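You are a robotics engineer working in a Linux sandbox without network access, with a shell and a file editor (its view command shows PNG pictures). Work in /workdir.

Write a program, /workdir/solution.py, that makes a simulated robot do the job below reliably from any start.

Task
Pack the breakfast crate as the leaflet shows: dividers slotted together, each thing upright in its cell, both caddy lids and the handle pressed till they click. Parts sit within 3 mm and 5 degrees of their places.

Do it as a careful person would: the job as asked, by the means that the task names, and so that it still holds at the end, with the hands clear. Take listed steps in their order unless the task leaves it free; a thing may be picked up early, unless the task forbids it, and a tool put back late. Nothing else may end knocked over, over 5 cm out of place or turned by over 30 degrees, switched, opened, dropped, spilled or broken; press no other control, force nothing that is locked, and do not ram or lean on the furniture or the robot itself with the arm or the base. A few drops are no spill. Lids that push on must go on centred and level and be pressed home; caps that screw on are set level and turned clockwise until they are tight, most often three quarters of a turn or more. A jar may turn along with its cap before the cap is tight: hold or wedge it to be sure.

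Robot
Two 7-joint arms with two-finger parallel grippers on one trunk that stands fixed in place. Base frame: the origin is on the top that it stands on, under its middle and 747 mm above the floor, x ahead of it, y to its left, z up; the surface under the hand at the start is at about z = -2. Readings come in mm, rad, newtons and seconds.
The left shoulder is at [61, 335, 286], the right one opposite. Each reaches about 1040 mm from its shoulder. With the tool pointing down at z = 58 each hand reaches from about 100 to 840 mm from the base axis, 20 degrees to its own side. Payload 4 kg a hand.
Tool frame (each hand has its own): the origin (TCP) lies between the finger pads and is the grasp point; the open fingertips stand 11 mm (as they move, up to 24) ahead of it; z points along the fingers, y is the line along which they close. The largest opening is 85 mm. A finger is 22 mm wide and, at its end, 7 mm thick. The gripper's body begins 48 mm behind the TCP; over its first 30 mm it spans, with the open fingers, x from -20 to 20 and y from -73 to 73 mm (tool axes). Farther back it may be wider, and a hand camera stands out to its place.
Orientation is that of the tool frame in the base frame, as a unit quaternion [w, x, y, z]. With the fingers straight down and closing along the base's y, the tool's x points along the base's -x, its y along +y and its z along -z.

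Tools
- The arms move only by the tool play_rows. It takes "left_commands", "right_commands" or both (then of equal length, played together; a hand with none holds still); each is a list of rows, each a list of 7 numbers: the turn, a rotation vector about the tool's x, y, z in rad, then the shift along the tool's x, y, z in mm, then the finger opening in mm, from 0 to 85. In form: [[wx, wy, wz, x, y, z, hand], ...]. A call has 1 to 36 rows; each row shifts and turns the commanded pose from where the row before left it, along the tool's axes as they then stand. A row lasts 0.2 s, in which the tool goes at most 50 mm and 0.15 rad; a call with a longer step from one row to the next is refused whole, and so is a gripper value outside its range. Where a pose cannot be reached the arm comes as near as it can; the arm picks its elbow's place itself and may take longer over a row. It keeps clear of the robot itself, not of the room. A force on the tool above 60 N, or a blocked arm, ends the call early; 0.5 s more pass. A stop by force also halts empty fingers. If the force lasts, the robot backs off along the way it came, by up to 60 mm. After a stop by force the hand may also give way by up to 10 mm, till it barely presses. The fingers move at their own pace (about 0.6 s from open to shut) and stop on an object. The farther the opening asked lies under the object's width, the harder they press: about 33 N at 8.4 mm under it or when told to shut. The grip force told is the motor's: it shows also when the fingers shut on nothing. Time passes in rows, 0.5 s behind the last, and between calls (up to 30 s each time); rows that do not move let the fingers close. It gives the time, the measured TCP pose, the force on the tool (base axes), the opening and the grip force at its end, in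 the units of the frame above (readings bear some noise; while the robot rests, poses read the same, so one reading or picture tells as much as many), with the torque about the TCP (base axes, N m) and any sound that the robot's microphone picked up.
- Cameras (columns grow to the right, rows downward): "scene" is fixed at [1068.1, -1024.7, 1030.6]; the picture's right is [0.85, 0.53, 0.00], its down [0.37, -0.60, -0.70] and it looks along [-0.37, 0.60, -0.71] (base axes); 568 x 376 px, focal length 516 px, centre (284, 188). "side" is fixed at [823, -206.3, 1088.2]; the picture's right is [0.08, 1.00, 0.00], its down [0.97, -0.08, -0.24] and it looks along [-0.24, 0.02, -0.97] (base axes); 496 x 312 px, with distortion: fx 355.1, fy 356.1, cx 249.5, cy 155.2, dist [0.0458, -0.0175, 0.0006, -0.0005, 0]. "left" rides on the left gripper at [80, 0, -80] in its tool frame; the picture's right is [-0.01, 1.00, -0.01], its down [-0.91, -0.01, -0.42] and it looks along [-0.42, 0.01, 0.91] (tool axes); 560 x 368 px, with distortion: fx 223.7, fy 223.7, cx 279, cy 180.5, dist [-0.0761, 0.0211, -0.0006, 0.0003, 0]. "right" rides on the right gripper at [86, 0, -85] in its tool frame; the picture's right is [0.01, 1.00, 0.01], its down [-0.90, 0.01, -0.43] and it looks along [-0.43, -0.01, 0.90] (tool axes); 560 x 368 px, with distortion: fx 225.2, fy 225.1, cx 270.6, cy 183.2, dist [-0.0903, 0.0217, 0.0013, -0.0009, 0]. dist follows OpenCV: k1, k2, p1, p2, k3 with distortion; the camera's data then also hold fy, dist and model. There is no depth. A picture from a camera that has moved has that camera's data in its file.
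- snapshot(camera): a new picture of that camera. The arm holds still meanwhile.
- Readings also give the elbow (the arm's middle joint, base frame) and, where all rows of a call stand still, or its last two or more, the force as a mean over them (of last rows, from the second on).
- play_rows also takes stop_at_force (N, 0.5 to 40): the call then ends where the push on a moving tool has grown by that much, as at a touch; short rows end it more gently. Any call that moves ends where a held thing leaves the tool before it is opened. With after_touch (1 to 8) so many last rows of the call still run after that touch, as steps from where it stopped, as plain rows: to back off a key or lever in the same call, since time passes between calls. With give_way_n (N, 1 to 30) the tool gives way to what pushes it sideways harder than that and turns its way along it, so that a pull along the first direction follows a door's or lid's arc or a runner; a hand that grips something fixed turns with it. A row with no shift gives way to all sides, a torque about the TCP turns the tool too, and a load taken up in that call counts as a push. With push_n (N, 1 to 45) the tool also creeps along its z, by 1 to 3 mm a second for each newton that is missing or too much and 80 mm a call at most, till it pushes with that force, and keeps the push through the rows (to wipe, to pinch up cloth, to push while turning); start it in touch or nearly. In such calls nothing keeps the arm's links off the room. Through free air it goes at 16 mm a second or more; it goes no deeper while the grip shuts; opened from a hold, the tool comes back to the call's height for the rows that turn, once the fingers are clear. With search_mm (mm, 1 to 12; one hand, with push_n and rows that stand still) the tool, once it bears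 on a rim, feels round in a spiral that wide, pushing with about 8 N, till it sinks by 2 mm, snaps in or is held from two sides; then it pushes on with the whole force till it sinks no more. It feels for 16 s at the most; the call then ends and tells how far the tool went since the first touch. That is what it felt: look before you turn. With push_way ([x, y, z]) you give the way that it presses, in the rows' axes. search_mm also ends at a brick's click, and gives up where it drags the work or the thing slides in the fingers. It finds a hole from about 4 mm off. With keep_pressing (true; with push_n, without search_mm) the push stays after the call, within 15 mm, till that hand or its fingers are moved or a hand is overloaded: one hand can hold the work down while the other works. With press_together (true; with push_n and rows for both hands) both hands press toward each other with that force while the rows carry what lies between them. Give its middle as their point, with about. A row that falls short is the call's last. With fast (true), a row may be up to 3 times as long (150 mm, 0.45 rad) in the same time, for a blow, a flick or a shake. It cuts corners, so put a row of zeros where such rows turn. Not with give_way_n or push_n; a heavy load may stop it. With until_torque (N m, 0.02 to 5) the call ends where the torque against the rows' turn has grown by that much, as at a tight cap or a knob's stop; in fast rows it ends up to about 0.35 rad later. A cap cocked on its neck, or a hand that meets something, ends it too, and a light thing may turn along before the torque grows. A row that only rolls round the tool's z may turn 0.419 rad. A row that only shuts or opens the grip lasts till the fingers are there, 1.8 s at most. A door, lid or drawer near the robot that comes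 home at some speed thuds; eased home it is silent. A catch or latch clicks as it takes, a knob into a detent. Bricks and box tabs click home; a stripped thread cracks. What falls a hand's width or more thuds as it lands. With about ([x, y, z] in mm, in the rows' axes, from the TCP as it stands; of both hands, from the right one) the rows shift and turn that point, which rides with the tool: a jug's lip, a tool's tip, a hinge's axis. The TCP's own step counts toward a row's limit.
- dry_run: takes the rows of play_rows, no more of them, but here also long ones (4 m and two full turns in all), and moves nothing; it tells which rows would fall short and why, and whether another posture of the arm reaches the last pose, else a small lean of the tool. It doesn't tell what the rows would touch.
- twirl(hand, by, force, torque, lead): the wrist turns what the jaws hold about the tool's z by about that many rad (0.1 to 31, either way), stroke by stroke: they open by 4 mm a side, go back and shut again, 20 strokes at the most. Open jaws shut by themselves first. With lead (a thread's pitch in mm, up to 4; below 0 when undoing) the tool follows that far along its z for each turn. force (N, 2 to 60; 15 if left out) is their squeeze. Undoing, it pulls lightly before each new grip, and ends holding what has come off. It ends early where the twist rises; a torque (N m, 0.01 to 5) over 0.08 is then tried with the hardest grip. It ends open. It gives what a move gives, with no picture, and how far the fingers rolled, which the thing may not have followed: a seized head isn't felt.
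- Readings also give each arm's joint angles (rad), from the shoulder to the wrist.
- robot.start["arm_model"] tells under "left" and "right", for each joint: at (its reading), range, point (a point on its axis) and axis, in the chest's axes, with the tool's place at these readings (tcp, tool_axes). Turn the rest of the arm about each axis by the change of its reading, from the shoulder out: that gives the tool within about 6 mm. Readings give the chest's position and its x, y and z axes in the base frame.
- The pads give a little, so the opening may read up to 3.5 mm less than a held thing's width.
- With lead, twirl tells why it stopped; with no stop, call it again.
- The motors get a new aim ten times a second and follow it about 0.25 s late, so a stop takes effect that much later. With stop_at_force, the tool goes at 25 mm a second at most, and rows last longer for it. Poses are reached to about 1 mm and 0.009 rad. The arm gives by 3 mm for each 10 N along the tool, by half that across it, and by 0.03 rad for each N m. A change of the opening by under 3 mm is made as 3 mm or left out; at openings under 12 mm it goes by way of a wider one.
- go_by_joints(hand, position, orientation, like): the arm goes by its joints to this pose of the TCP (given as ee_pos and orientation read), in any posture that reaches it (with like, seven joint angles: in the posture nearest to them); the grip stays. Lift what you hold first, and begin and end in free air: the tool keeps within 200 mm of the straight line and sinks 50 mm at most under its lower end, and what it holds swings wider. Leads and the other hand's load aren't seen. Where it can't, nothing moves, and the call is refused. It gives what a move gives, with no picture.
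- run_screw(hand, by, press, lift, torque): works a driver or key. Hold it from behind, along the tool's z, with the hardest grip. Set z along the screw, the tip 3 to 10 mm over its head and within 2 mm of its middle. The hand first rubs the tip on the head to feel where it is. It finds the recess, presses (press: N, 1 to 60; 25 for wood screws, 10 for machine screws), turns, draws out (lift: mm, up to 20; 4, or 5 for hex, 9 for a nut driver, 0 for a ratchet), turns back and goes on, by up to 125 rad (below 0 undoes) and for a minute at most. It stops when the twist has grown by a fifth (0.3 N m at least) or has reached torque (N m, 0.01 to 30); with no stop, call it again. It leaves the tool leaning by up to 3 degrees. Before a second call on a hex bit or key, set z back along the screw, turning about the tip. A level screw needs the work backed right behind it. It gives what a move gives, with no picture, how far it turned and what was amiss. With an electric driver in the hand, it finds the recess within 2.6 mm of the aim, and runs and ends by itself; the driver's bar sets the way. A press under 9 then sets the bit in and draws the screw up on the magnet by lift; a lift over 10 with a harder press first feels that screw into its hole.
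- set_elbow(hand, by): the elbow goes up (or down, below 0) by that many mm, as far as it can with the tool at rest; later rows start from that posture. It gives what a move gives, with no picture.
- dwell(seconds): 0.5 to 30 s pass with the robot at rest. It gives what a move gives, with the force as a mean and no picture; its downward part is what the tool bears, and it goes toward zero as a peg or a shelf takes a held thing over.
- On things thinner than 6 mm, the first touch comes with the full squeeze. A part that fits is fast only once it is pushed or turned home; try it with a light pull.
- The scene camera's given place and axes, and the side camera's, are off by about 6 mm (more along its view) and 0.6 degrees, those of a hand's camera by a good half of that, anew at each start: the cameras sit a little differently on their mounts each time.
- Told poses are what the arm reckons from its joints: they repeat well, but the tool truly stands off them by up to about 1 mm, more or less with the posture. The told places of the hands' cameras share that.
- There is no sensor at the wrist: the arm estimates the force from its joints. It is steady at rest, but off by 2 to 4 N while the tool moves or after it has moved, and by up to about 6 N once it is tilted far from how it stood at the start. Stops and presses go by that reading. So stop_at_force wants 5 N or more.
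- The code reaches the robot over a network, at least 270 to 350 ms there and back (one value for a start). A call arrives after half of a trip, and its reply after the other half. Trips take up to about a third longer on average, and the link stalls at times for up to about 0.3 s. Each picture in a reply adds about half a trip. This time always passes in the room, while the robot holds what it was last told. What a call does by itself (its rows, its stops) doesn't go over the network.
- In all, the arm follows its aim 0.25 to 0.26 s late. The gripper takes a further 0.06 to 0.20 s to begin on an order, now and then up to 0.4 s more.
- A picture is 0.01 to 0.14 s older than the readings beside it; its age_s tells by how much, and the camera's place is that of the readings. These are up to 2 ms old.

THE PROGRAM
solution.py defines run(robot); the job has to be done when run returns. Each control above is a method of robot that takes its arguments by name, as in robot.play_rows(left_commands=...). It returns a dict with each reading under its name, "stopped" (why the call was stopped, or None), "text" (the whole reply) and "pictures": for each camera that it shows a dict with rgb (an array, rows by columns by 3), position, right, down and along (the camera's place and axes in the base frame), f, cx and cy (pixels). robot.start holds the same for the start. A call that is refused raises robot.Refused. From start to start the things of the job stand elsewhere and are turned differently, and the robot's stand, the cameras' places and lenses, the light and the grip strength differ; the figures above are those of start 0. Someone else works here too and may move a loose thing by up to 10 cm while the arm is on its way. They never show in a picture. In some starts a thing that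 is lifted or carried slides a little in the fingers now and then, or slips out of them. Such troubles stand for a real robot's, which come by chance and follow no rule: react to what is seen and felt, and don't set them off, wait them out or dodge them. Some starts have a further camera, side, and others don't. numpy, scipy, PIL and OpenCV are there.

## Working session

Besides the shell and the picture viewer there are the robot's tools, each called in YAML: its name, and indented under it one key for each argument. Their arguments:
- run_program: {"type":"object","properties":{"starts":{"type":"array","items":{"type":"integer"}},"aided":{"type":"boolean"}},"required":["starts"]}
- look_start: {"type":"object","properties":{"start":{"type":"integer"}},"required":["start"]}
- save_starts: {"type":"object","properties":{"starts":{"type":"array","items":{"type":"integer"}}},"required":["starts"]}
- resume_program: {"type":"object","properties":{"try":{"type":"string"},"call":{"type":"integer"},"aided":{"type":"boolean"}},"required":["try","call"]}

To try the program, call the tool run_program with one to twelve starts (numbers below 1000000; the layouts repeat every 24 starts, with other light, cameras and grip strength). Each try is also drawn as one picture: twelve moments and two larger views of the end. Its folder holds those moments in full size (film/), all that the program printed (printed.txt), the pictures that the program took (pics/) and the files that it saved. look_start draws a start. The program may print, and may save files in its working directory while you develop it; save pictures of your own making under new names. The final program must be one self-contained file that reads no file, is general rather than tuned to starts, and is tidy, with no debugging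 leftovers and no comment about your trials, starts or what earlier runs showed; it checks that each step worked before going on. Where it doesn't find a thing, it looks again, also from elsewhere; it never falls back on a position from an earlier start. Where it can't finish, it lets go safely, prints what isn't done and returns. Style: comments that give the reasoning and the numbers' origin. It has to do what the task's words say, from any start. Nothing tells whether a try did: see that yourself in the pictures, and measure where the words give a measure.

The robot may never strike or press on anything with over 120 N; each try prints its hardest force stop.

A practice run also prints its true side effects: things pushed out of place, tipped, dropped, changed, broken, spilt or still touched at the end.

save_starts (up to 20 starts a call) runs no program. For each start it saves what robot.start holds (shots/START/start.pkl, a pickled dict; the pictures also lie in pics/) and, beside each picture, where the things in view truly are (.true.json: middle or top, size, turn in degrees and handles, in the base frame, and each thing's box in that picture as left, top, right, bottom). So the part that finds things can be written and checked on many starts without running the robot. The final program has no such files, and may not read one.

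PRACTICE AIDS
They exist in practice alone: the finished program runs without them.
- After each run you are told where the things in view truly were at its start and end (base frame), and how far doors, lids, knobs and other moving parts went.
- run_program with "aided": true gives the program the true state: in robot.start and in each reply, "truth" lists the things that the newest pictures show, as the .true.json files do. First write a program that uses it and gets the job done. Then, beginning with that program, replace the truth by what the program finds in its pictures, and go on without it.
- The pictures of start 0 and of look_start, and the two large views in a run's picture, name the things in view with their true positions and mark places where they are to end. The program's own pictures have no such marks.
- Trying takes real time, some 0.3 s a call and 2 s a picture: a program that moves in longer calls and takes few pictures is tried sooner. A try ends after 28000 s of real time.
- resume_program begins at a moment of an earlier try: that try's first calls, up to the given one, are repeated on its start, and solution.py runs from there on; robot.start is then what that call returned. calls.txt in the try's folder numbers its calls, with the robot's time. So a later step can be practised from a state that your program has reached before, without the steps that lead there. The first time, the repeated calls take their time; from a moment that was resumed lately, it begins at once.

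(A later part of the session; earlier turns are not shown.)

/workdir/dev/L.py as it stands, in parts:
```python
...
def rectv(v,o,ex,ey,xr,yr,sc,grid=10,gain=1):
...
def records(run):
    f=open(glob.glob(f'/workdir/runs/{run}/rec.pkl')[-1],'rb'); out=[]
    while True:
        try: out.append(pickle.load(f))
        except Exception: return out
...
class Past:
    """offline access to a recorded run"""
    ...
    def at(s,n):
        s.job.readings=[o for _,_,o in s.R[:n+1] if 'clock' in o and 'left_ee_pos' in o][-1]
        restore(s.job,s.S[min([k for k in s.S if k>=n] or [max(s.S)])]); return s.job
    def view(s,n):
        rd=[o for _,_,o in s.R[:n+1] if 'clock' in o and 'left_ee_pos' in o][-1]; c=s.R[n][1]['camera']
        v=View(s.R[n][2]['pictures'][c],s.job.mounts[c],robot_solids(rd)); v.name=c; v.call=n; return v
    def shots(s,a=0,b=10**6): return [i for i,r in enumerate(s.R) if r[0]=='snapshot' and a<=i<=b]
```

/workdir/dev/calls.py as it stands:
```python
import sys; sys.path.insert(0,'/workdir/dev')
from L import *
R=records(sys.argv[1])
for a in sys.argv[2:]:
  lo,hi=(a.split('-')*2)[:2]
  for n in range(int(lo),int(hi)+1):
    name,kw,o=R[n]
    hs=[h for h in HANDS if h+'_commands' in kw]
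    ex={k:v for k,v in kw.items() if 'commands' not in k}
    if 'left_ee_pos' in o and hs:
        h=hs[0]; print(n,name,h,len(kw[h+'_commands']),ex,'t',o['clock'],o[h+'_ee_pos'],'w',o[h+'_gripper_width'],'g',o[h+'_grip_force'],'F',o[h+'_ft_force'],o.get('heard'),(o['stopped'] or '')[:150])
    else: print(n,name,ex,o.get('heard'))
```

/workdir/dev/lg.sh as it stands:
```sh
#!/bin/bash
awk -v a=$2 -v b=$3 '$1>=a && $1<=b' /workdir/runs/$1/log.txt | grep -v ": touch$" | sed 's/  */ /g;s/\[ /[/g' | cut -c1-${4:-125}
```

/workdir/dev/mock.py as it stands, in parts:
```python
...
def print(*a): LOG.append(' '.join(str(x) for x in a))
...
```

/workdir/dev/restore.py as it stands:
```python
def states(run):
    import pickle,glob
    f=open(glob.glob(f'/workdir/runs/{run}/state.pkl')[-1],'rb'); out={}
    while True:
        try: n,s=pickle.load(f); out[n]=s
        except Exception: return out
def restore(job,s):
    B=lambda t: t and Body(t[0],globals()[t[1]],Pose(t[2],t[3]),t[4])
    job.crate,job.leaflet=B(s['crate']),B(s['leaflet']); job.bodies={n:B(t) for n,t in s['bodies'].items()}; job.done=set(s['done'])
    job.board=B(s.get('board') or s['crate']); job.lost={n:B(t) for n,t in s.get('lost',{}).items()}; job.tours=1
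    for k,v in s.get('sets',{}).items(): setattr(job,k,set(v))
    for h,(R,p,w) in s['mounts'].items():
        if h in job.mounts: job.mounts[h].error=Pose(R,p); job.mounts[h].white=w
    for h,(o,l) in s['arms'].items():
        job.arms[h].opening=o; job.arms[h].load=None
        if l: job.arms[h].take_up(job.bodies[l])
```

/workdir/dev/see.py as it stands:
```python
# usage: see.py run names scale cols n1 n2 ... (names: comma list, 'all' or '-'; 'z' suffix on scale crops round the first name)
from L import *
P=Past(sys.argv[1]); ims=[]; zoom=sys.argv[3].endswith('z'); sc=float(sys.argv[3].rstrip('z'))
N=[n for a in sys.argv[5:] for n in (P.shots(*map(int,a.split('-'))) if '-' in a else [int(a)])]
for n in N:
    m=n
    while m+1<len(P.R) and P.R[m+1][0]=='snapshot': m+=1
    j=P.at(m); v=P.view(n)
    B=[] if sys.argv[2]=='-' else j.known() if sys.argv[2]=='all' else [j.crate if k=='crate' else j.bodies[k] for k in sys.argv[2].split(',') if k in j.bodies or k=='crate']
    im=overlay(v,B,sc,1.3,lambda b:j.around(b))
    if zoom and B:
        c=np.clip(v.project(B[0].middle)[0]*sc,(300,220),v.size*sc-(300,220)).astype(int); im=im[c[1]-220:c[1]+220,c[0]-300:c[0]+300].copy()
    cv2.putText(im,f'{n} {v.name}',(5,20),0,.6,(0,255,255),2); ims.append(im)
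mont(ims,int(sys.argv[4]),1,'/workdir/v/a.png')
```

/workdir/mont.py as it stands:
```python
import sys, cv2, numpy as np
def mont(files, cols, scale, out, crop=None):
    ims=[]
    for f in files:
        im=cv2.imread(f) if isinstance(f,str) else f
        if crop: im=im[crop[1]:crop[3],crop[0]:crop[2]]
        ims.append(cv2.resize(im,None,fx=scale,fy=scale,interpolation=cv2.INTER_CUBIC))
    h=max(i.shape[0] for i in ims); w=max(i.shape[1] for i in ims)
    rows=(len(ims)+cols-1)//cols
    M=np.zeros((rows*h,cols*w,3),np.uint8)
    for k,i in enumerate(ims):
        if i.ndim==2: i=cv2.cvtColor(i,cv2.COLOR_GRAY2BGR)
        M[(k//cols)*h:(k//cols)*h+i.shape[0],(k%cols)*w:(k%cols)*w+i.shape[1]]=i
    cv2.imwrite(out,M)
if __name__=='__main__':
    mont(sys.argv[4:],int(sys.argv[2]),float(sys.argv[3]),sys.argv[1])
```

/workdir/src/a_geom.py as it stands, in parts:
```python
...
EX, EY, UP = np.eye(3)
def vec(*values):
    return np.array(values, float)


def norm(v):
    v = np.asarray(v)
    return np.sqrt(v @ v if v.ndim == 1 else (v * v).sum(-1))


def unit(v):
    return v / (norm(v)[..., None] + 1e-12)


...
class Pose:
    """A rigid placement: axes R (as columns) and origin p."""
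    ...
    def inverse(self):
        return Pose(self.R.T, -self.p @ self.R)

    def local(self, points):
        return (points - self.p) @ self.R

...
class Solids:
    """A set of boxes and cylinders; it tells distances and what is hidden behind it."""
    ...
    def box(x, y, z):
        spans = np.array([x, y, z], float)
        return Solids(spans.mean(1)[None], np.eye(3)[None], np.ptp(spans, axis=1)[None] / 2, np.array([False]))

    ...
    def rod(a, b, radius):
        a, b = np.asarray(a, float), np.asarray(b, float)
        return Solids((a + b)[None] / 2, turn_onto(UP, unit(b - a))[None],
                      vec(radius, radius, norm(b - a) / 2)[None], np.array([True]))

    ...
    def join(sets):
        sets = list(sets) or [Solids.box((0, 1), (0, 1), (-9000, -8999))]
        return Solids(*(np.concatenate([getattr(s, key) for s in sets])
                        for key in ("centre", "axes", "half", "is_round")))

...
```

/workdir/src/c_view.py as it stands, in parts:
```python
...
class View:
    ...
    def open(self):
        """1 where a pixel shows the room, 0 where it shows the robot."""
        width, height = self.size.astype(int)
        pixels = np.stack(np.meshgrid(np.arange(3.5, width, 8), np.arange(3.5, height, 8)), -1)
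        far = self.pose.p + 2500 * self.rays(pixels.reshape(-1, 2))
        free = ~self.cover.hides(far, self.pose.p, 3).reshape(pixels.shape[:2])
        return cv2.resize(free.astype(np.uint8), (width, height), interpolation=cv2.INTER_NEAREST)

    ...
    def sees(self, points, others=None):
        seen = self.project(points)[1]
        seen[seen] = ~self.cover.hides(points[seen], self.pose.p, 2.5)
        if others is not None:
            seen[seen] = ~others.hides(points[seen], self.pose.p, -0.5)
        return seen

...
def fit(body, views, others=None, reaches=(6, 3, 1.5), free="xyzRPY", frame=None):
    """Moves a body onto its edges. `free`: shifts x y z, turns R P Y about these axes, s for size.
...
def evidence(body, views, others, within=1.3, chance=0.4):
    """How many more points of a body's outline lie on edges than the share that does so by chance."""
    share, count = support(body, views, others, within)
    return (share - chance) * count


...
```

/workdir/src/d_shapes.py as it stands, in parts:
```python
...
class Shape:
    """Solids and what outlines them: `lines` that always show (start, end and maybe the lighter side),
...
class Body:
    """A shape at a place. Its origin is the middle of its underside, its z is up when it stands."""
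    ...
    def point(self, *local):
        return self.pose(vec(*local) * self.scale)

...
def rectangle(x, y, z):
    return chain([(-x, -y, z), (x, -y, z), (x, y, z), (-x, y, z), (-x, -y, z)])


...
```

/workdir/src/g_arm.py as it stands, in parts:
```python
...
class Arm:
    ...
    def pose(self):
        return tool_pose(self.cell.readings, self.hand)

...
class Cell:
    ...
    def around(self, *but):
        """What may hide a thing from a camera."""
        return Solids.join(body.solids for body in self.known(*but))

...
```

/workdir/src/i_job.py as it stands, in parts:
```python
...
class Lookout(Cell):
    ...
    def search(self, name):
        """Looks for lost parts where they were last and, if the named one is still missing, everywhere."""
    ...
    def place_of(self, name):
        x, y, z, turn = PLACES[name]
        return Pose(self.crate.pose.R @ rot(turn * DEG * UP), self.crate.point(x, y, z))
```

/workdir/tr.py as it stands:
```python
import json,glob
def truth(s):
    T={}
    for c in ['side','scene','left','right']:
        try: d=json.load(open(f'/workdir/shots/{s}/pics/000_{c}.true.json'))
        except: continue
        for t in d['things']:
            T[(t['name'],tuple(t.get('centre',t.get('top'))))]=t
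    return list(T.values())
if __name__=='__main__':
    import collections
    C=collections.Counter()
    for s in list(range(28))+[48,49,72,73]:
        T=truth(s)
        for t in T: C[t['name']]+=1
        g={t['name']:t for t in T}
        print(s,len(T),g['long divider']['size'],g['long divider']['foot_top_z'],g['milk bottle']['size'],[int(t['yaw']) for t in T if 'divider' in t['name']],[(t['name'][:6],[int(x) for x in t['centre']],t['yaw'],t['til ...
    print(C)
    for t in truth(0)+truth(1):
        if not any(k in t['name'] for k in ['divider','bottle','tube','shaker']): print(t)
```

```bash
cd /workdir/dev; OMP_NUM_THREADS=1 python calls.py 018_start125 657-675 | grep -v dry; grep -E "CRATE|packed (long|short)|on top" ../runs/018_start125/log.txt | cut -c1-120; grep -E " down " ../runs/018_start125/log.txt | sed 's/  */ /g' | cut -d']' -f1 | tr '\n' ' '; OMP_NUM_THREADS=1 python see.py 018_start125 "handle,crate" 1.6 2 665-666 656-657
```

```text
657 snapshot {'camera': 'right'} None
658 play_rows left 1 {} t 1117.6 [540.5, 80.5, 175.1] w 16.8 g 36.0 F [2.1, -0.2, -5.7] None 
659 play_rows left 14 {'stop_at_force': 9} t 1121.5 [538.4, 80.7, 142.8] w 16.8 g 35.9 F [-2.2, 0.5, -3.3] snap stopped in row 14 (left hand): the force on the tool changed by as much as was asked; the commanded pose now lies on the row's line, as far along as t
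660 play_rows left 1 {} t 1122.7 [539.5, 79.8, 143.3] w 26.7 g 0.0 F [0.0, 0.6, -2.7] None 
661 play_rows left 4 {} t 1124.3 [555.8, 98.2, 198.6] w 26.7 g 0.1 F [-0.8, 0.1, -4.1] None 
663 play_rows left 4 {} t 1126.5 [531.2, 70.0, 206.6] w 26.7 g 0.1 F [0.4, 0.6, -2.5] None 
664 play_rows left 1 {} t 1128.0 [530.8, 69.4, 205.8] w 85.1 g 0.1 F [0.6, 1.6, -1.2] None 
665 snapshot {'camera': 'left'} None
666 snapshot {'camera': 'right'} None
667 play_rows left 1 {} t 1130.8 [530.8, 69.4, 205.8] w 45.2 g 0.0 F [0.6, 1.8, -1.3] None 
668 play_rows left 2 {} t 1132.1 [530.9, 72.0, 177.6] w 45.2 g 0.0 F [0.8, 0.7, -1.6] None 
669 play_rows left 12 {'stop_at_force': 9} t 1135.4 [531.2, 69.8, 142.2] w 45.2 g 0.1 F [-0.7, 1.9, -0.8] None 
670 play_rows left 1 {} t 1136.5 [531.2, 71.0, 142.7] w 45.2 g 0.0 F [-1.0, 1.4, -2.2] None 
671 play_rows left 1 {} t 1138.5 [530.4, 71.7, 142.9] w 16.8 g 36.0 F [-2.3, 2.7, -1.9] None 
672 play_rows left 2 {'stop_at_force': 9} t 1140.1 [530.4, 71.7, 142.9] w 16.8 g 36.1 F [-0.3, 1.4, -2.4] None stopped in row 2 (left hand): the force on the tool changed by as much as was asked; the commanded pose now lies on the row's line, as far along as th
673 play_rows left 1 {} t 1141.6 [530.6, 70.6, 142.6] w 44.9 g 0.1 F [-0.9, 1.1, -1.0] None 
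674 play_rows left 5 {} t 1143.5 [530.7, 70.9, 203.3] w 44.9 g 0.1 F [1.0, 4.0, -2.9] None 
675 play_rows left 1 {} t 1145.0 [530.3, 71.0, 202.2] w 84.8 g 0.1 F [0.8, 4.1, -3.4] None 
113     packed long divider 1 [ 0.  -0.4  0. ] 0.0 [[0.76, 108.0], [0.66, 89.0]] 0.64
139     packed long divider 2 [-0.  -0.4  0. ] 0.0 [[0.81, 108.0], [0.75, 89.0]] 0.73
163     packed short divider 1 [-0.  -0.3  0. ] 0.0 [[0.9, 78.0], [0.58, 53.0]] 0.73
185     packed short divider 2 [-0.  -0.1  0. ] 0.0 [[0.92, 74.0], [0.47, 52.0]] 0.68
209     packed short divider 3 [ 0.  -0.1  0. ] 0.0 [[0.93, 74.0], [0.74, 54.0]] 0.8
469     on top 2.4 [-0.4 -0.8 -0.7]
472     on top 2.4 [0.2 2.6 3.6]
475     on top 1.3 [-1.2  0.7  4. ]
506     on top 2.6 [-1.5  2.1 -0.5]
509     on top 2.5 [-2.9  0.3  4.3]
512     on top 1.5 [0.8 0.9 1.1]
877 CRATE [533.34246144  69.29292207   1.47709416] -42.32275266538723 0.9847669233656863
69 set down handle [-70. 426. 119. 72 down [ 0.3 -0.3 2.4 94 down [ 2.2 -0.3 27.8 96 down [ 0.3 0.3 14.3 98 down [ 1.5 -0.4 14.2 104 down [ 1.5 0.3 -1.9 130 down [ 1.6 0.6 -0.7 158 down [ 1.5 -0.4 -0.2 180 down [ 2.4 0.1 -0.5 202 down [ 2.7 -0.2 -2.  225 down [0.6 0.2 0.5 248 down [-0.4 1.1 1.4 273 down [-0.4 0.3 0.3 311 down [0. 0.2 0.1 358 down [ 0.8 -0.3 -1.1 384 down [-0.2 0. -1.3 409 down [0.8 0.3 0.7 434 down [ 0.6 0.4 -1.4 459 down [-0.1 -0.3 2.2 496 down [1. 0.3 1.8 545 down [-0.2 -0.8 -0.6 569 down [ 0.5 0.7 -1.1 594 down [ 0.4 -2. -0.1 622 down [-1. 0.3 -0.7 659 down [ 0.6 -0.6 3.3 
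```

View /workdir/v/a.png

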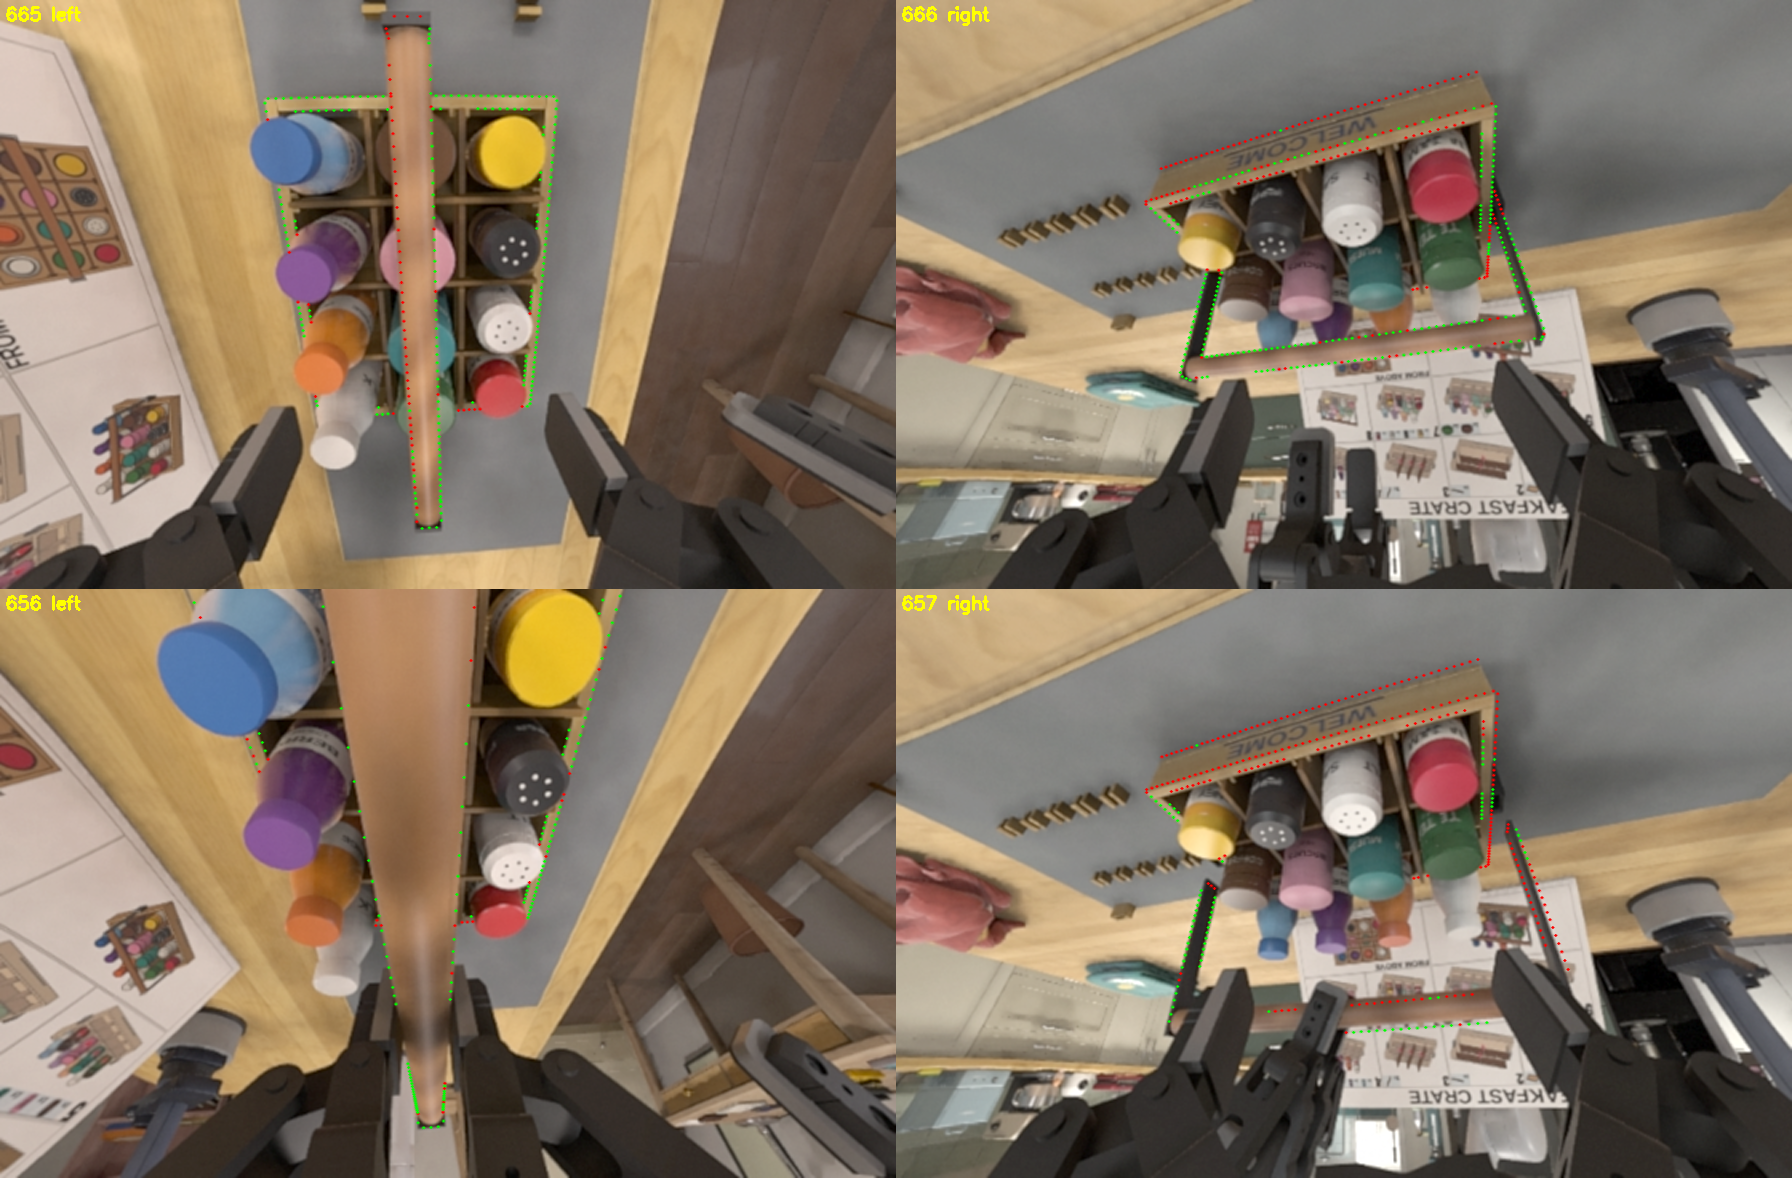

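```bash
cd /workdir/dev; cat > t53.py <<'E'
from L import *
import re
for p in sorted(glob.glob('/workdir/runs/*/log.txt')):
    run=p.split('/')[-2]; L=open(p).read()
    if 'held thing left' not in L: continue
    R=records(run)
    for i,(n,kw,o) in enumerate(R):
        if 'held thing left' in str(o.get('stopped')):
            h='left' if '(left' in o['stopped'] else 'right'
            k=i
            while not (R[k][0]=='play_rows' and h+'_commands' in R[k][1] and R[k][1][h+'_commands'][-1][6]>0): k-=1
            k+=1
            while R[k][0]!='play_rows': k+=1
            g=R[k][2]; d=vec(*o[h+'_ee_pos'])-g[h+'_ee_pos']
            m=re.search(rf'^{i} (.*): it slipped',L,re.M)
            print(run,i,m and m[1],o['stopped'][11:18],'dt',round(o['clock']-g['clock'],1),'xy',round(norm(d[:2])),'z',round(d[2]),o.get('heard'))
E
OMP_NUM_THREADS=1 python t53.py
```

```text
012_start35 286 berry juice row 5 ( dt 1.7 xy 0 z 50 None
013_start97 175 short divider 3 row 5 ( dt 2.0 xy 1 z 50 None
013_start99 300 water row 5 ( dt 6.5 xy 1 z 170 thud
014_start105 135 long divider 2 row 5 ( dt 1.7 xy 1 z 46 None
014_start105 348 water row 5 ( dt 1.8 xy 1 z 51 None
014_start108 739 handle row 5 ( dt 1.5 xy 1 z 41 None
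015_start98 120 None row 5 ( dt 1.7 xy 0 z 51 None
016_start104 207 short divider 3 row 5 ( dt 1.8 xy 1 z 50 None
016_start99 221 short divider 2 row 5 ( dt 1.7 xy 1 z 50 None
016_start99 244 short divider 3 row 5 ( dt 1.9 xy 1 z 50 None
017_start113 102 long divider 2 row 5 ( dt 1.9 xy 0 z 51 None
017_start114 133 short divider 1 row 5 ( dt 1.8 xy 0 z 49 None
017_start114 631 handle row 4 ( dt 6.3 xy 1 z 163 None
017_start116 291 tea row 5 ( dt 1.7 xy 1 z 48 None
017_start116 554 pepper row 5 ( dt 1.6 xy 0 z 40 None
017_start116 655 handle row 5 ( dt 1.5 xy 0 z 43 None
018_start122 88 long divider 1 row 5 ( dt 1.8 xy 1 z 50 None
018_start122 113 long divider 2 row 5 ( dt 1.6 xy 0 z 42 None
018_start122 356 tea row 5 ( dt 1.7 xy 1 z 48 None
018_start122 591 pepper row 4 ( dt 5.7 xy 1 z 130 None
018_start123 479 jam row 9 ( dt 11.1 xy 183 z 129 thud, thud
018_start123 625 jam row 14  dt 6.8 xy 115 z 170 thud
```

```bash
cd /workdir/dev; cat > acc.py <<'E'
# usage: acc.py BATCH <<< "start: x y x y ... (16 things in the reply's order)"
import sys,re,glob,numpy as np
N=['milk','orange juice','berry juice','water','tea lid','muesli','biscuits','coffee lid','jam','salt','pepper']
G=np.array([complex(x,y) for x in (-60,0,60) for y in (-90,-30,30,90)][:11])
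allerr=[];allm={n:[] for n in N}
for l in sys.stdin:
    if not l.strip(): continue
    open('ends.txt','a').write(sys.argv[1]+' '+l)
    s,*v=map(int,re.findall(r'-?\d+',l)); P=np.array(v[::2])+1j*np.array(v[1::2])
    A=np.c_[G,np.ones(11)]; a,c=np.linalg.lstsq(A,P[5:],rcond=None)[0]
    D=(P[:5]-c)/a; GD=np.round(D.real/30)*30+1j*np.round(D.imag/60)*60
    log=glob.glob(f'../runs/{sys.argv[1]}_start{s}/log.txt'); L=open(log[0]).read() if log else ''
    m=re.search(r'CRATE \[(.*)\] (\S+) (\S+)',L)
    if m: a=float(m[3])*np.exp(1j*np.radians(float(m[2])))
    c=(P[:5]-a*GD).mean()
    E=(P[5:]-c-a*G)*abs(a)/a
    out=[]
    for n,e in zip(N,E):
        k=re.findall(rf'packed {n} \[(.*?)\]',L)
        me=complex(*map(float,k[-1].split()[:2])) if k else 0
        allerr.append(abs(e)); allm[n].append((e,e-me))
        if abs(e)>1.9: out.append(f'{n} true {e.real:.1f},{e.imag:.1f} ({abs(e):.1f}) seen {me.real:.1f},{me.imag:.1f}')
    print(s,f'max {abs(E).max():.1f} div {abs(P[:5]-c-a*GD).max():.1f}','; '.join(out))
print('rms',np.sqrt(np.mean(np.square(allerr))).round(2))
for n in N:
    M=np.array(allm[n]); print(f'{n:13} mean true {M[:,0].mean():.1f} rms {np.sqrt((abs(M[:,0])**2).mean()):.2f} | true-seen mean {M[:,1].mean():.1f} rms {np.sqrt((abs(M[:,1])**2).mean()):.2f}')
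E
python acc.py 018 <<'E'
115: 474 75 533 69 504 72 510 131 497 13 434 -11 441 49 447 108 453 167 494 -17 500 43 507 102 513 160 552 -22 559 38 566 96
120: 460 -118 520 -128 500 -64 479 -182 490 -123 413 -202 426 -143 437 -84 446 -24 474 -210 485 -154 495 -93 505 -33 532 -223 544 -162 553 -104
121: 553 -21 494 -25 519 37 523 -23 527 -83 471 -115 466 -56 463 3 458 62 530 -112 525 -52 521 7 518 66 588 -107 585 -48 581 13
122: 486 -34 543 -46 515 -41 527 17 503 -98 439 -115 450 -58 463 0 475 57 498 -127 508 -69 521 -11 530 45 554 -138 566 -82 578 -24
124: 481 112 542 117 512 115 505 175 517 54 459 18 453 78 447 139 442 201 522 23 515 83 509 145 502 206 580 28 576 90 570 152
125: 511 90 555 50 533 70 573 113 493 26 430 45 469 88 509 131 548 175 475 5 513 49 552 92 592 135 518 -36 558 10 597 52
126: 523 83 466 69 509 19 480 133 495 76 459 -22 444 33 431 90 415 147 516 -8 501 47 487 105 472 161 573 7 559 62 543 120
E
./lg.sh 018_start122 0 800 150 | grep -E "packed (coffee|tea)"; ./lg.sh 018_start122 668 750 150
```

```text
115 max 1.9 div 0.5 salt true -0.9,1.7 (1.9) seen 0.1,1.4
120 max 2.3 div 0.7 milk true -2.0,-1.2 (2.3) seen -1.3,-0.9
121 max 2.7 div 1.0 pepper true 0.9,2.5 (2.7) seen 0.3,1.6
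122 max 2.8 div 0.6 coffee lid true -2.6,-1.1 (2.8) seen -1.3,-0.4
124 max 2.1 div 0.9 tea lid true 2.1,-0.4 (2.1) seen 1.3,0.1
125 max 2.2 div 0.5 salt true -0.3,2.2 (2.2) seen -0.2,1.8
126 max 1.7 div 0.5 
rms 1.17
milk          mean true -0.5+0.1j rms 1.28 | true-seen mean -0.4-0.0j rms 0.60
orange juice  mean true -0.5-0.2j rms 0.99 | true-seen mean -0.1-0.0j rms 0.78
berry juice   mean true 0.1-0.2j rms 0.76 | true-seen mean 0.1+0.2j rms 0.58
water         mean true -0.5+0.1j rms 0.88 | true-seen mean -0.2+0.2j rms 0.73
tea lid       mean true 0.6+0.3j rms 1.40 | true-seen mean -0.0-0.0j rms 0.55
muesli        mean true -0.3-0.2j rms 1.08 | true-seen mean -0.2-0.1j rms 0.62
biscuits      mean true -0.1+0.4j rms 0.68 | true-seen mean -0.3+0.3j rms 0.69
coffee lid    mean true -0.6-0.0j rms 1.42 | true-seen mean -0.7-0.5j rms 1.24
jam           mean true -0.3+0.2j rms 1.28 | true-seen mean -0.4-0.0j rms 0.78
salt          mean true 0.2+0.6j rms 1.34 | true-seen mean -0.2+0.1j rms 0.72
pepper        mean true 0.0+0.8j rms 1.39 | true-seen mean -0.3+0.2j rms 0.75
442 packed coffee [0.1 -0.8 0. ] 0.0 [[0.78, 61.0], [0.64, 46.0]] 0.56
465 packed tea [0.5 -0.5 0. ] 0.0 [[0.87, 61.0], [0.74, 38.0]] 0.49
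482 packed tea [1.2 -1.1 0. ] 0.0 [[0.79, 48.0], [0.68, 34.0]] 0.29
499 packed tea lid [1.5 0. 0. ] 0.0 [[0.79, 41.0], [0.56, 37.0]] 0.6
514 packed coffee [-0.3 -1.8 0. ] 0.0 [[0.73, 43.0], [0.66, 43.0]] 0.54
531 packed coffee lid [-1.1 -0.5 0. ] 0.0 [[0.69, 41.0], [0.66, 43.0]] 0.6
680 packed tea lid [1.4 -0.1 0. ] 0.0 [[0.73, 43.0], [0.6, 43.0], [0.78, 29.0], [0.77, 42.0]] 0.69
680 packed coffee lid [-1.4 -0.6 0. ] 0.0 [[0.77, 42.0], [0.67, 42.0], [0.53, 43.0], [0.56, 19.0]] 0.62
761 packed tea lid [1.1 0.1 0. ] 0.0 [[0.59, 39.0], [0.57, 36.0], [0.77, 30.0], [0.67, 42.0]] 0.57
761 packed coffee lid [-1.3 -0.4 0. ] 0.0 [[0.67, 36.0], [0.38, 38.0], [0.45, 30.0], [0.59, 15.0]] 0.44
680 packed milk [0.1 -0.1 0. ] 0.0 [[0.66, 33.0], [0.79, 29.0], [0.94, 53.0], [0.92, 58.0]] 0.78
680 packed orange juice [-0.2 -0.1 0. ] 0.0 [[0.71, 59.0], [0.87, 39.0], [0.95, 53.0], [0.82, 57.0]] 0.78
680 packed berry juice [0. -0.1 0. ] 0.0 [[0.66, 27.0], [0.94, 63.0], [0.85, 52.0], [0.79, 58.0]] 0.78
680 packed water [0.4 0.4 0. ] 0.0 [[0.86, 61.0], [0.92, 56.0], [0.81, 52.0], [0.7, 10.0]] 0.83
680 packed muesli [-0.1 0.4 0. ] 0.0 [[0.83, 58.0], [0.87, 58.0], [0.96, 70.0], [0.86, 68.0]] 0.86
680 packed biscuits [0.4 0.9 0. ] 0.0 [[0.91, 66.0], [0.84, 68.0], [0.92, 66.0], [0.82, 52.0]] 0.81
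680 packed tea lid [1.4 -0.1 0. ] 0.0 [[0.73, 43.0], [0.6, 43.0], [0.78, 29.0], [0.77, 42.0]] 0.69
680 packed coffee lid [-1.4 -0.6 0. ] 0.0 [[0.77, 42.0], [0.67, 42.0], [0.53, 43.0], [0.56, 19.0]] 0.62
680 packed jam [0.5 1.1 0. ] 0.0 [[0.66, 50.0], [0.67, 53.0], [0.76, 67.0], [0.91, 68.0]] 0.69
680 packed salt [0.1 0. 0. ] 0.0 [[0.85, 82.0], [0.87, 72.0], [0.8, 88.0], [0.82, 87.0]] 0.75
680 packed pepper [0.4 -0.2 0. ] 0.0 [[0.7, 87.0], [0.69, 71.0], [0.78, 83.0], [0.8, 80.0]] 0.72
680 packed honey [-0.6 0.2 0. ] 0.0 [[0.94, 68.0], [0.86, 60.0], [0.74, 65.0], [0.8, 65.0]] 0.79
680 handle 1097.8
680 pick handle left -0.5 room 40.0 45 [0. 0. 126.] [624. 366. 122.] [-0. -0. -1.]
683 look [1.7 -0.8 0. ] [0.81 121. ] 0.81
687 grip 16.3 15.6 [0.8 0.5 -0.1] [-1.4 0.2 2.4]
694 anchor left [-0.3 0.8 0. ] [-0.3 -0.4 0. ] [0.91 0.9 ]
694 load [-0.1 0. -0.6] 0.1 [[0.56, 45.0], [0.86, 96.0]] 0.88
696 down [-0.3 -0.2 25.4] [-1.1 -1.2 0.5]
698 down [-0.7 0.3 25.1] [1.1 -0.3 0.4]
700 down [1.1 1. 25. ] [-0.6 -0.2 0.8]
703 anchor left [-0.2 -0. 0. ] [-0. -1.2 0. ] [0.91 0.9 ]
703 load [-0.5 0. 2. ] -0.1 [[0.71, 40.0], [0.84, 91.0]] 0.86
705 down [0.2 0.2 27. ] [-2.3 -1.2 -1.4]
707 down [-0. 0.8 26.6] [-1.4 -0.5 -1. ]
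709 down [-0.5 0.9 26.5] [0.2 0.6 2.1]
712 anchor left [0. -0.1 0. ] [0.1 -1.3 0. ] [0.9 0.89]
712 load [-0.2 -0. -0.3] -0.1 [[0.74, 40.0], [0.88, 91.0]] 0.88
714 down [-0.1 1.2 25.9] [-0.2 -0.1 -0.2]
716 down [-0.4 -0.3 25.9] [-0.4 1.3 -2.2]
718 down [-0.4 0.4 25.5] [-0.3 0.6 1.1]
719 handle: it doesn't go in
719 handle 1172.4
721 anchor left [-0. -0.1 0. ] [-0.1 -1.3 0. ] [0.9 0.9]
721 load [0.6 0.1 0.4] -0.1 [[0.66, 42.0], [0.9, 90.0]] 0.83
723 down [2.6 1. 22.5] [-1.1 -1.8 -1.3]
725 down [2.8 2.4 22.1] [-0.6 -1. -1.7]
727 down [2.3 1.2 21.9] [-0.6 -4.5 -2. ]
730 anchor left [-0.1 1.2 0. ] [-0.2 -0.1 0. ] [0.9 0.89]
730 load [0.4 0. 0.3] 1.4 [[0.77, 41.0], [0.89, 90.0]] 0.85
732 down [0.2 1.7 1.4] [-0.9 -0.9 6. ]
740 on top 0.8 [-2.4 0.3 5.6]
741 # a touch in row 4; it went on from row 10 / heard: snap
741 press 15 [-0.5 -0.3 14.6] [-1. -0.7 -0.6]
743 on top -0.4 [-2.4 1.5 5.8]
747 anchor left [-0.1 -0.4 0. ] [-0.1 -1.5 0. ] [0.9 0.88]
747 packed handle [-0. -1.1 0. ] 0.0 [[0.78, 129.0], [0.83, 131.0]] 0.74
```

```bash
cd /workdir/dev; cat > t54.py <<'E'
from L import *
ims=[]
for run in sys.argv[1:]:
    P=Past(run)
    for s in (-1,1):
        C=[]
        for n in P.shots(60,330):
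            j=P.at(n+1 if P.R[n+1][0]=='snapshot' else n); v=P.view(n); p=j.crate.point(0,s*131.5,39)
            if v.sees(p[None],j.around(j.crate))[0] and unit(v.pose.p-p)[2]>.6: C.append((norm(v.pose.p-p),n))
        for d,n in sorted(C)[:2]:
            j=P.at(n+1 if P.R[n+1][0]=='snapshot' else n); v=P.view(n); c=fit(j.crate.at(j.crate.pose),[v],j.around(j.crate),(2,1),'xyY')
            im=rectv(v,c.point(0,s*131.5,39),c.pose.x*c.scale,c.pose.y*c.scale*s,(-18,18),(-12,12),10,5,1.8)
            cv2.rectangle(im,(100,105),(260,135),(0,255,255),1); cv2.putText(im,f'{s} {d:.0f}',(3,15),0,.5,(0,255,255)); ims.append(im)
mont(ims,4,1,'/workdir/v/a.png')
E
OMP_NUM_THREADS=1 python t54.py 018_start122 018_start125 018_start120
```

```text
Traceback (most recent call last):
  File "/workdir/dev/t54.py", line 8, in <module>
    j=P.at(n+1 if P.R[n+1][0]=='snapshot' else n); v=P.view(n); p=j.crate.point(0,s*131.5,39)
                                                                  ^^^^^^^^^^^^^
AttributeError: 'NoneType' object has no attribute 'point'
```

View /workdir/v/a.png

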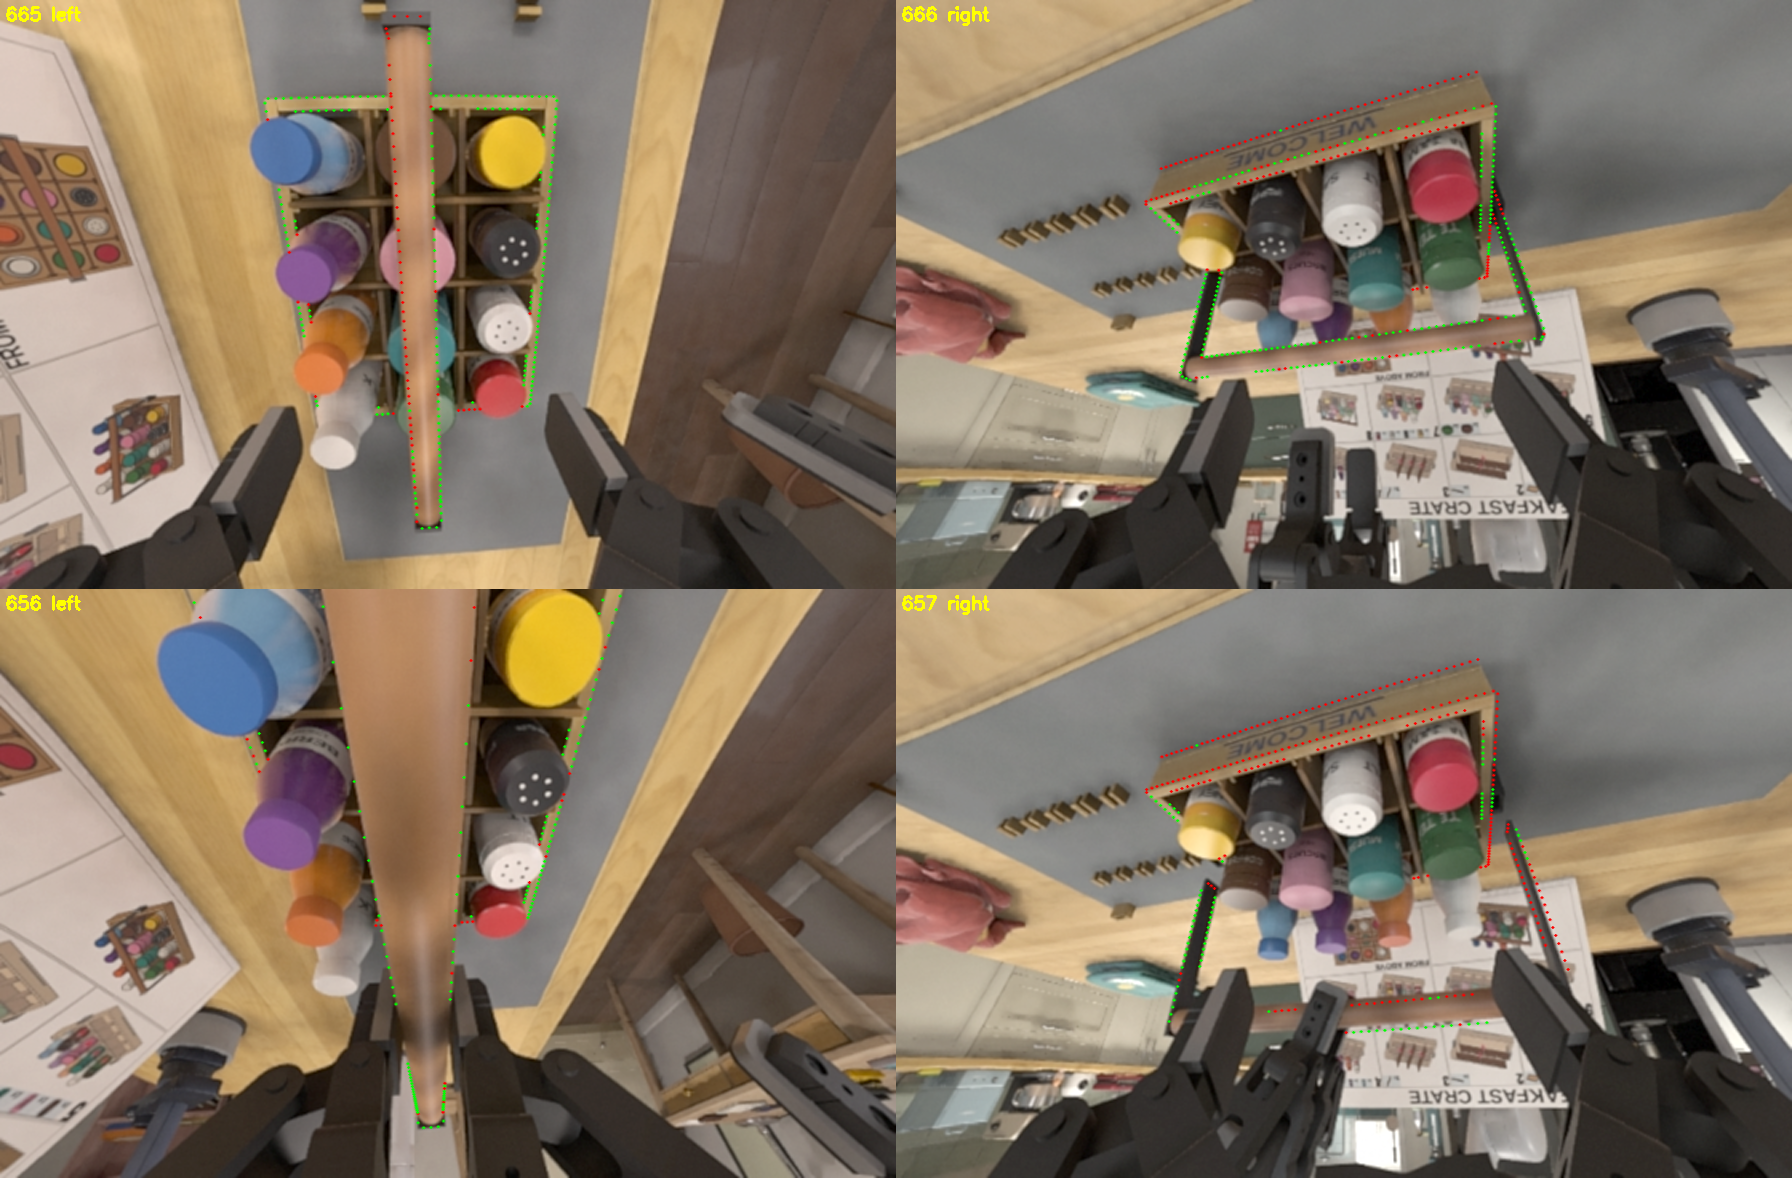

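```bash
cd /workdir/dev; sed -i 's/P.shots(60,330)/P.shots(75,330)/' t54.py; rm ../v/a.png; OMP_NUM_THREADS=1 python t54.py 018_start122 018_start125 018_start120
```

```text
(no output)
```

View /workdir/v/a.png

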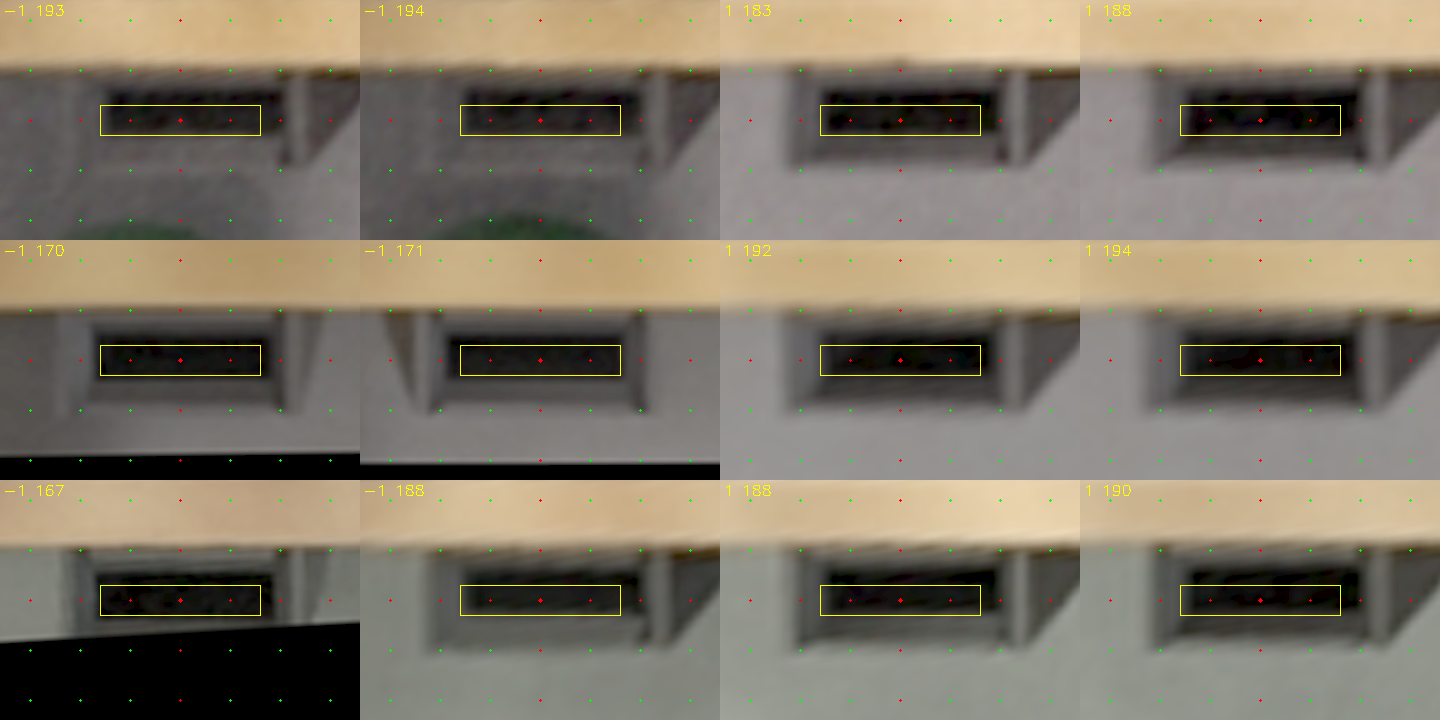

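```bash
cd /workdir/dev; cat > t55.py <<'E'
from L import *
import re
def hs(span=131.5,bar=123.2,r=8,th=1.5,w=8,top=131.2):
    solids, corners = [Solids.rod((-span, 0, bar), (span, 0, bar), r)], []
    for x in (-span, span):
        solids.append(Solids.box((x - th, x + th), (-w, w), (0, top)))
        for k in (-1, 1):
            face = x + th * k
            corners += [((face, w * s, 30), (face, w * s, top), k * EX, s * EY) for s in (-1, 1)]
            corners += [((face, -7, z), (face, 7, z), k * EX, out) for z, out in ((top, UP),)]
    return Shape(solids, corners=corners, cones=[((-122, 0, bar), (122, 0, bar), r, r)],height=top, half=span)
D=[]
for run in sorted(os.path.basename(p) for g in ('017*','018*','014*') for p in glob.glob('/workdir/runs/'+g)):
    m=re.search(r'^(\d+)\s+packed handle',open(f'/workdir/runs/{run}/log.txt').read(),re.M)
    if not m: continue
    P=Past(run); n=int(m[1]); N=[n-1,n]+P.shots()[-4:]; j=P.at(N[-1]); V=[P.view(k) for k in N]; o=j.around(j.crate)
    for v in V:
        c=fit(j.crate.at(j.crate.pose),[v],o,(3,2,1.5,1),'xyY'); v.told=j.crate.pose*c.pose.inverse()*v.told
    D.append((run,V,j.around(j.bodies['handle']),j.place_of('handle'),j.crate.scale)); del P
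def score(p):
    s=hs(**p); return sum(evidence(Body('',s,pl,sc),V,o,0.8,0.3) for _,V,o,pl,sc in D)/len(D)
p=dict(span=131.5,bar=123.2,r=8,th=1.5,w=8,top=131.2)
for it in range(2):
    for k in p:
        xs=p[k]+np.arange(-3,4)*(0.5 if k in('span','bar','top') else .25); ys=np.array([score({**p,k:x}) for x in xs]); p[k]=xs[ys.argmax()]; print(k,p[k],ys.round(1))
s=hs(**p)
for run,V,o,pl,sc in D:
    b=fit(Body('',s,pl,sc),V,o,(2,1.5,1),'xyzs',Pose(pl.R,pl((0,0,120)))); print(run,pl.local(b.point(0,0,123))-(0,0,123*sc),round(b.scale/sc,4),round(sc,3))
E
OMP_NUM_THREADS=1 python t55.py
```

```text
span 132.0 [229.7 250.5 277.9 311.1 314.5 298.5 273.7]
bar 123.2 [242.8 267.5 297.5 314.5 300.5 269.2 240.9]
r 8.75 [ 74.  133.  223.7 314.5 374.3 401.5 403.2]
th 2.0 [343.4 366.6 386.9 403.2 414.5 420.7 418.3]
w 8.25 [394.8 407.4 416.1 420.7 421.9 421.7 417.7]
top 132.7 [420.2 421.2 421.3 421.9 423.1 425.9 434. ]
span 131.5 [356.7 413.6 435.1 434.  396.7 339.9 310.8]
bar 123.2 [324.  389.3 427.1 435.1 419.7 373.6 304.7]
r 8.75 [347.4 407.8 434.5 435.1 410.9 353.1 262.2]
th 2.0 [398.9 420.  430.9 435.1 434.6 427.6 410.5]
w 8.75 [414.1 424.3 430.8 435.1 436.4 436.4 430.7]
top 133.7 [424.1 424.9 426.6 436.4 438.7 439.3 438.3]
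014_start103 [-0.19  0.3  -0.17] 0.9998 1.004
014_start105 [ 0.02 -0.17  0.11] 0.9981 0.995
014_start106 [0.06 0.08 0.19] 1.0002 1.01
014_start107 [-0.1   0.04 -0.28] 1.0003 0.987
014_start108 [-0.14  0.11  0.14] 0.9986 1.031
014_start109 [-0.02  0.05  0.  ] 0.9999 1.012
014_start110 [ 0.07  0.04 -0.17] 1.0009 0.979
017_start111 [-0.05  0.18 -0.45] 0.9994 1.028
017_start112 [-0.12 -0.07  0.01] 0.9991 1.011
017_start113 [ 0.31 -0.04  0.01] 1.0013 0.976
017_start114 [-0.07  0.01 -0.31] 1.0 1.003
017_start116 [0.03 0.17 0.06] 1.0008 1.032
017_start117 [-0.12  0.31 -0.1 ] 0.9995 1.003
017_start118 [ 0.02  0.4  -0.18] 1.0 1.028
017_start119 [ 0.18 -0.02 -0.18] 0.9994 0.984
018_start115 [-0.09  0.26 -0.26] 0.9996 0.992
018_start120 [-0.06  0.03  0.02] 0.9997 0.999
018_start121 [-0.02  0.14 -0.03] 1.0 0.986
018_start122 [-0.03 -0.16  0.09] 0.9993 0.976
018_start124 [0.02 0.07 0.02] 0.9983 1.02
018_start125 [-0.15  0.43  0.26] 1.0 0.985
018_start126 [-0.02  0.29  0.17] 0.9998 0.972
```

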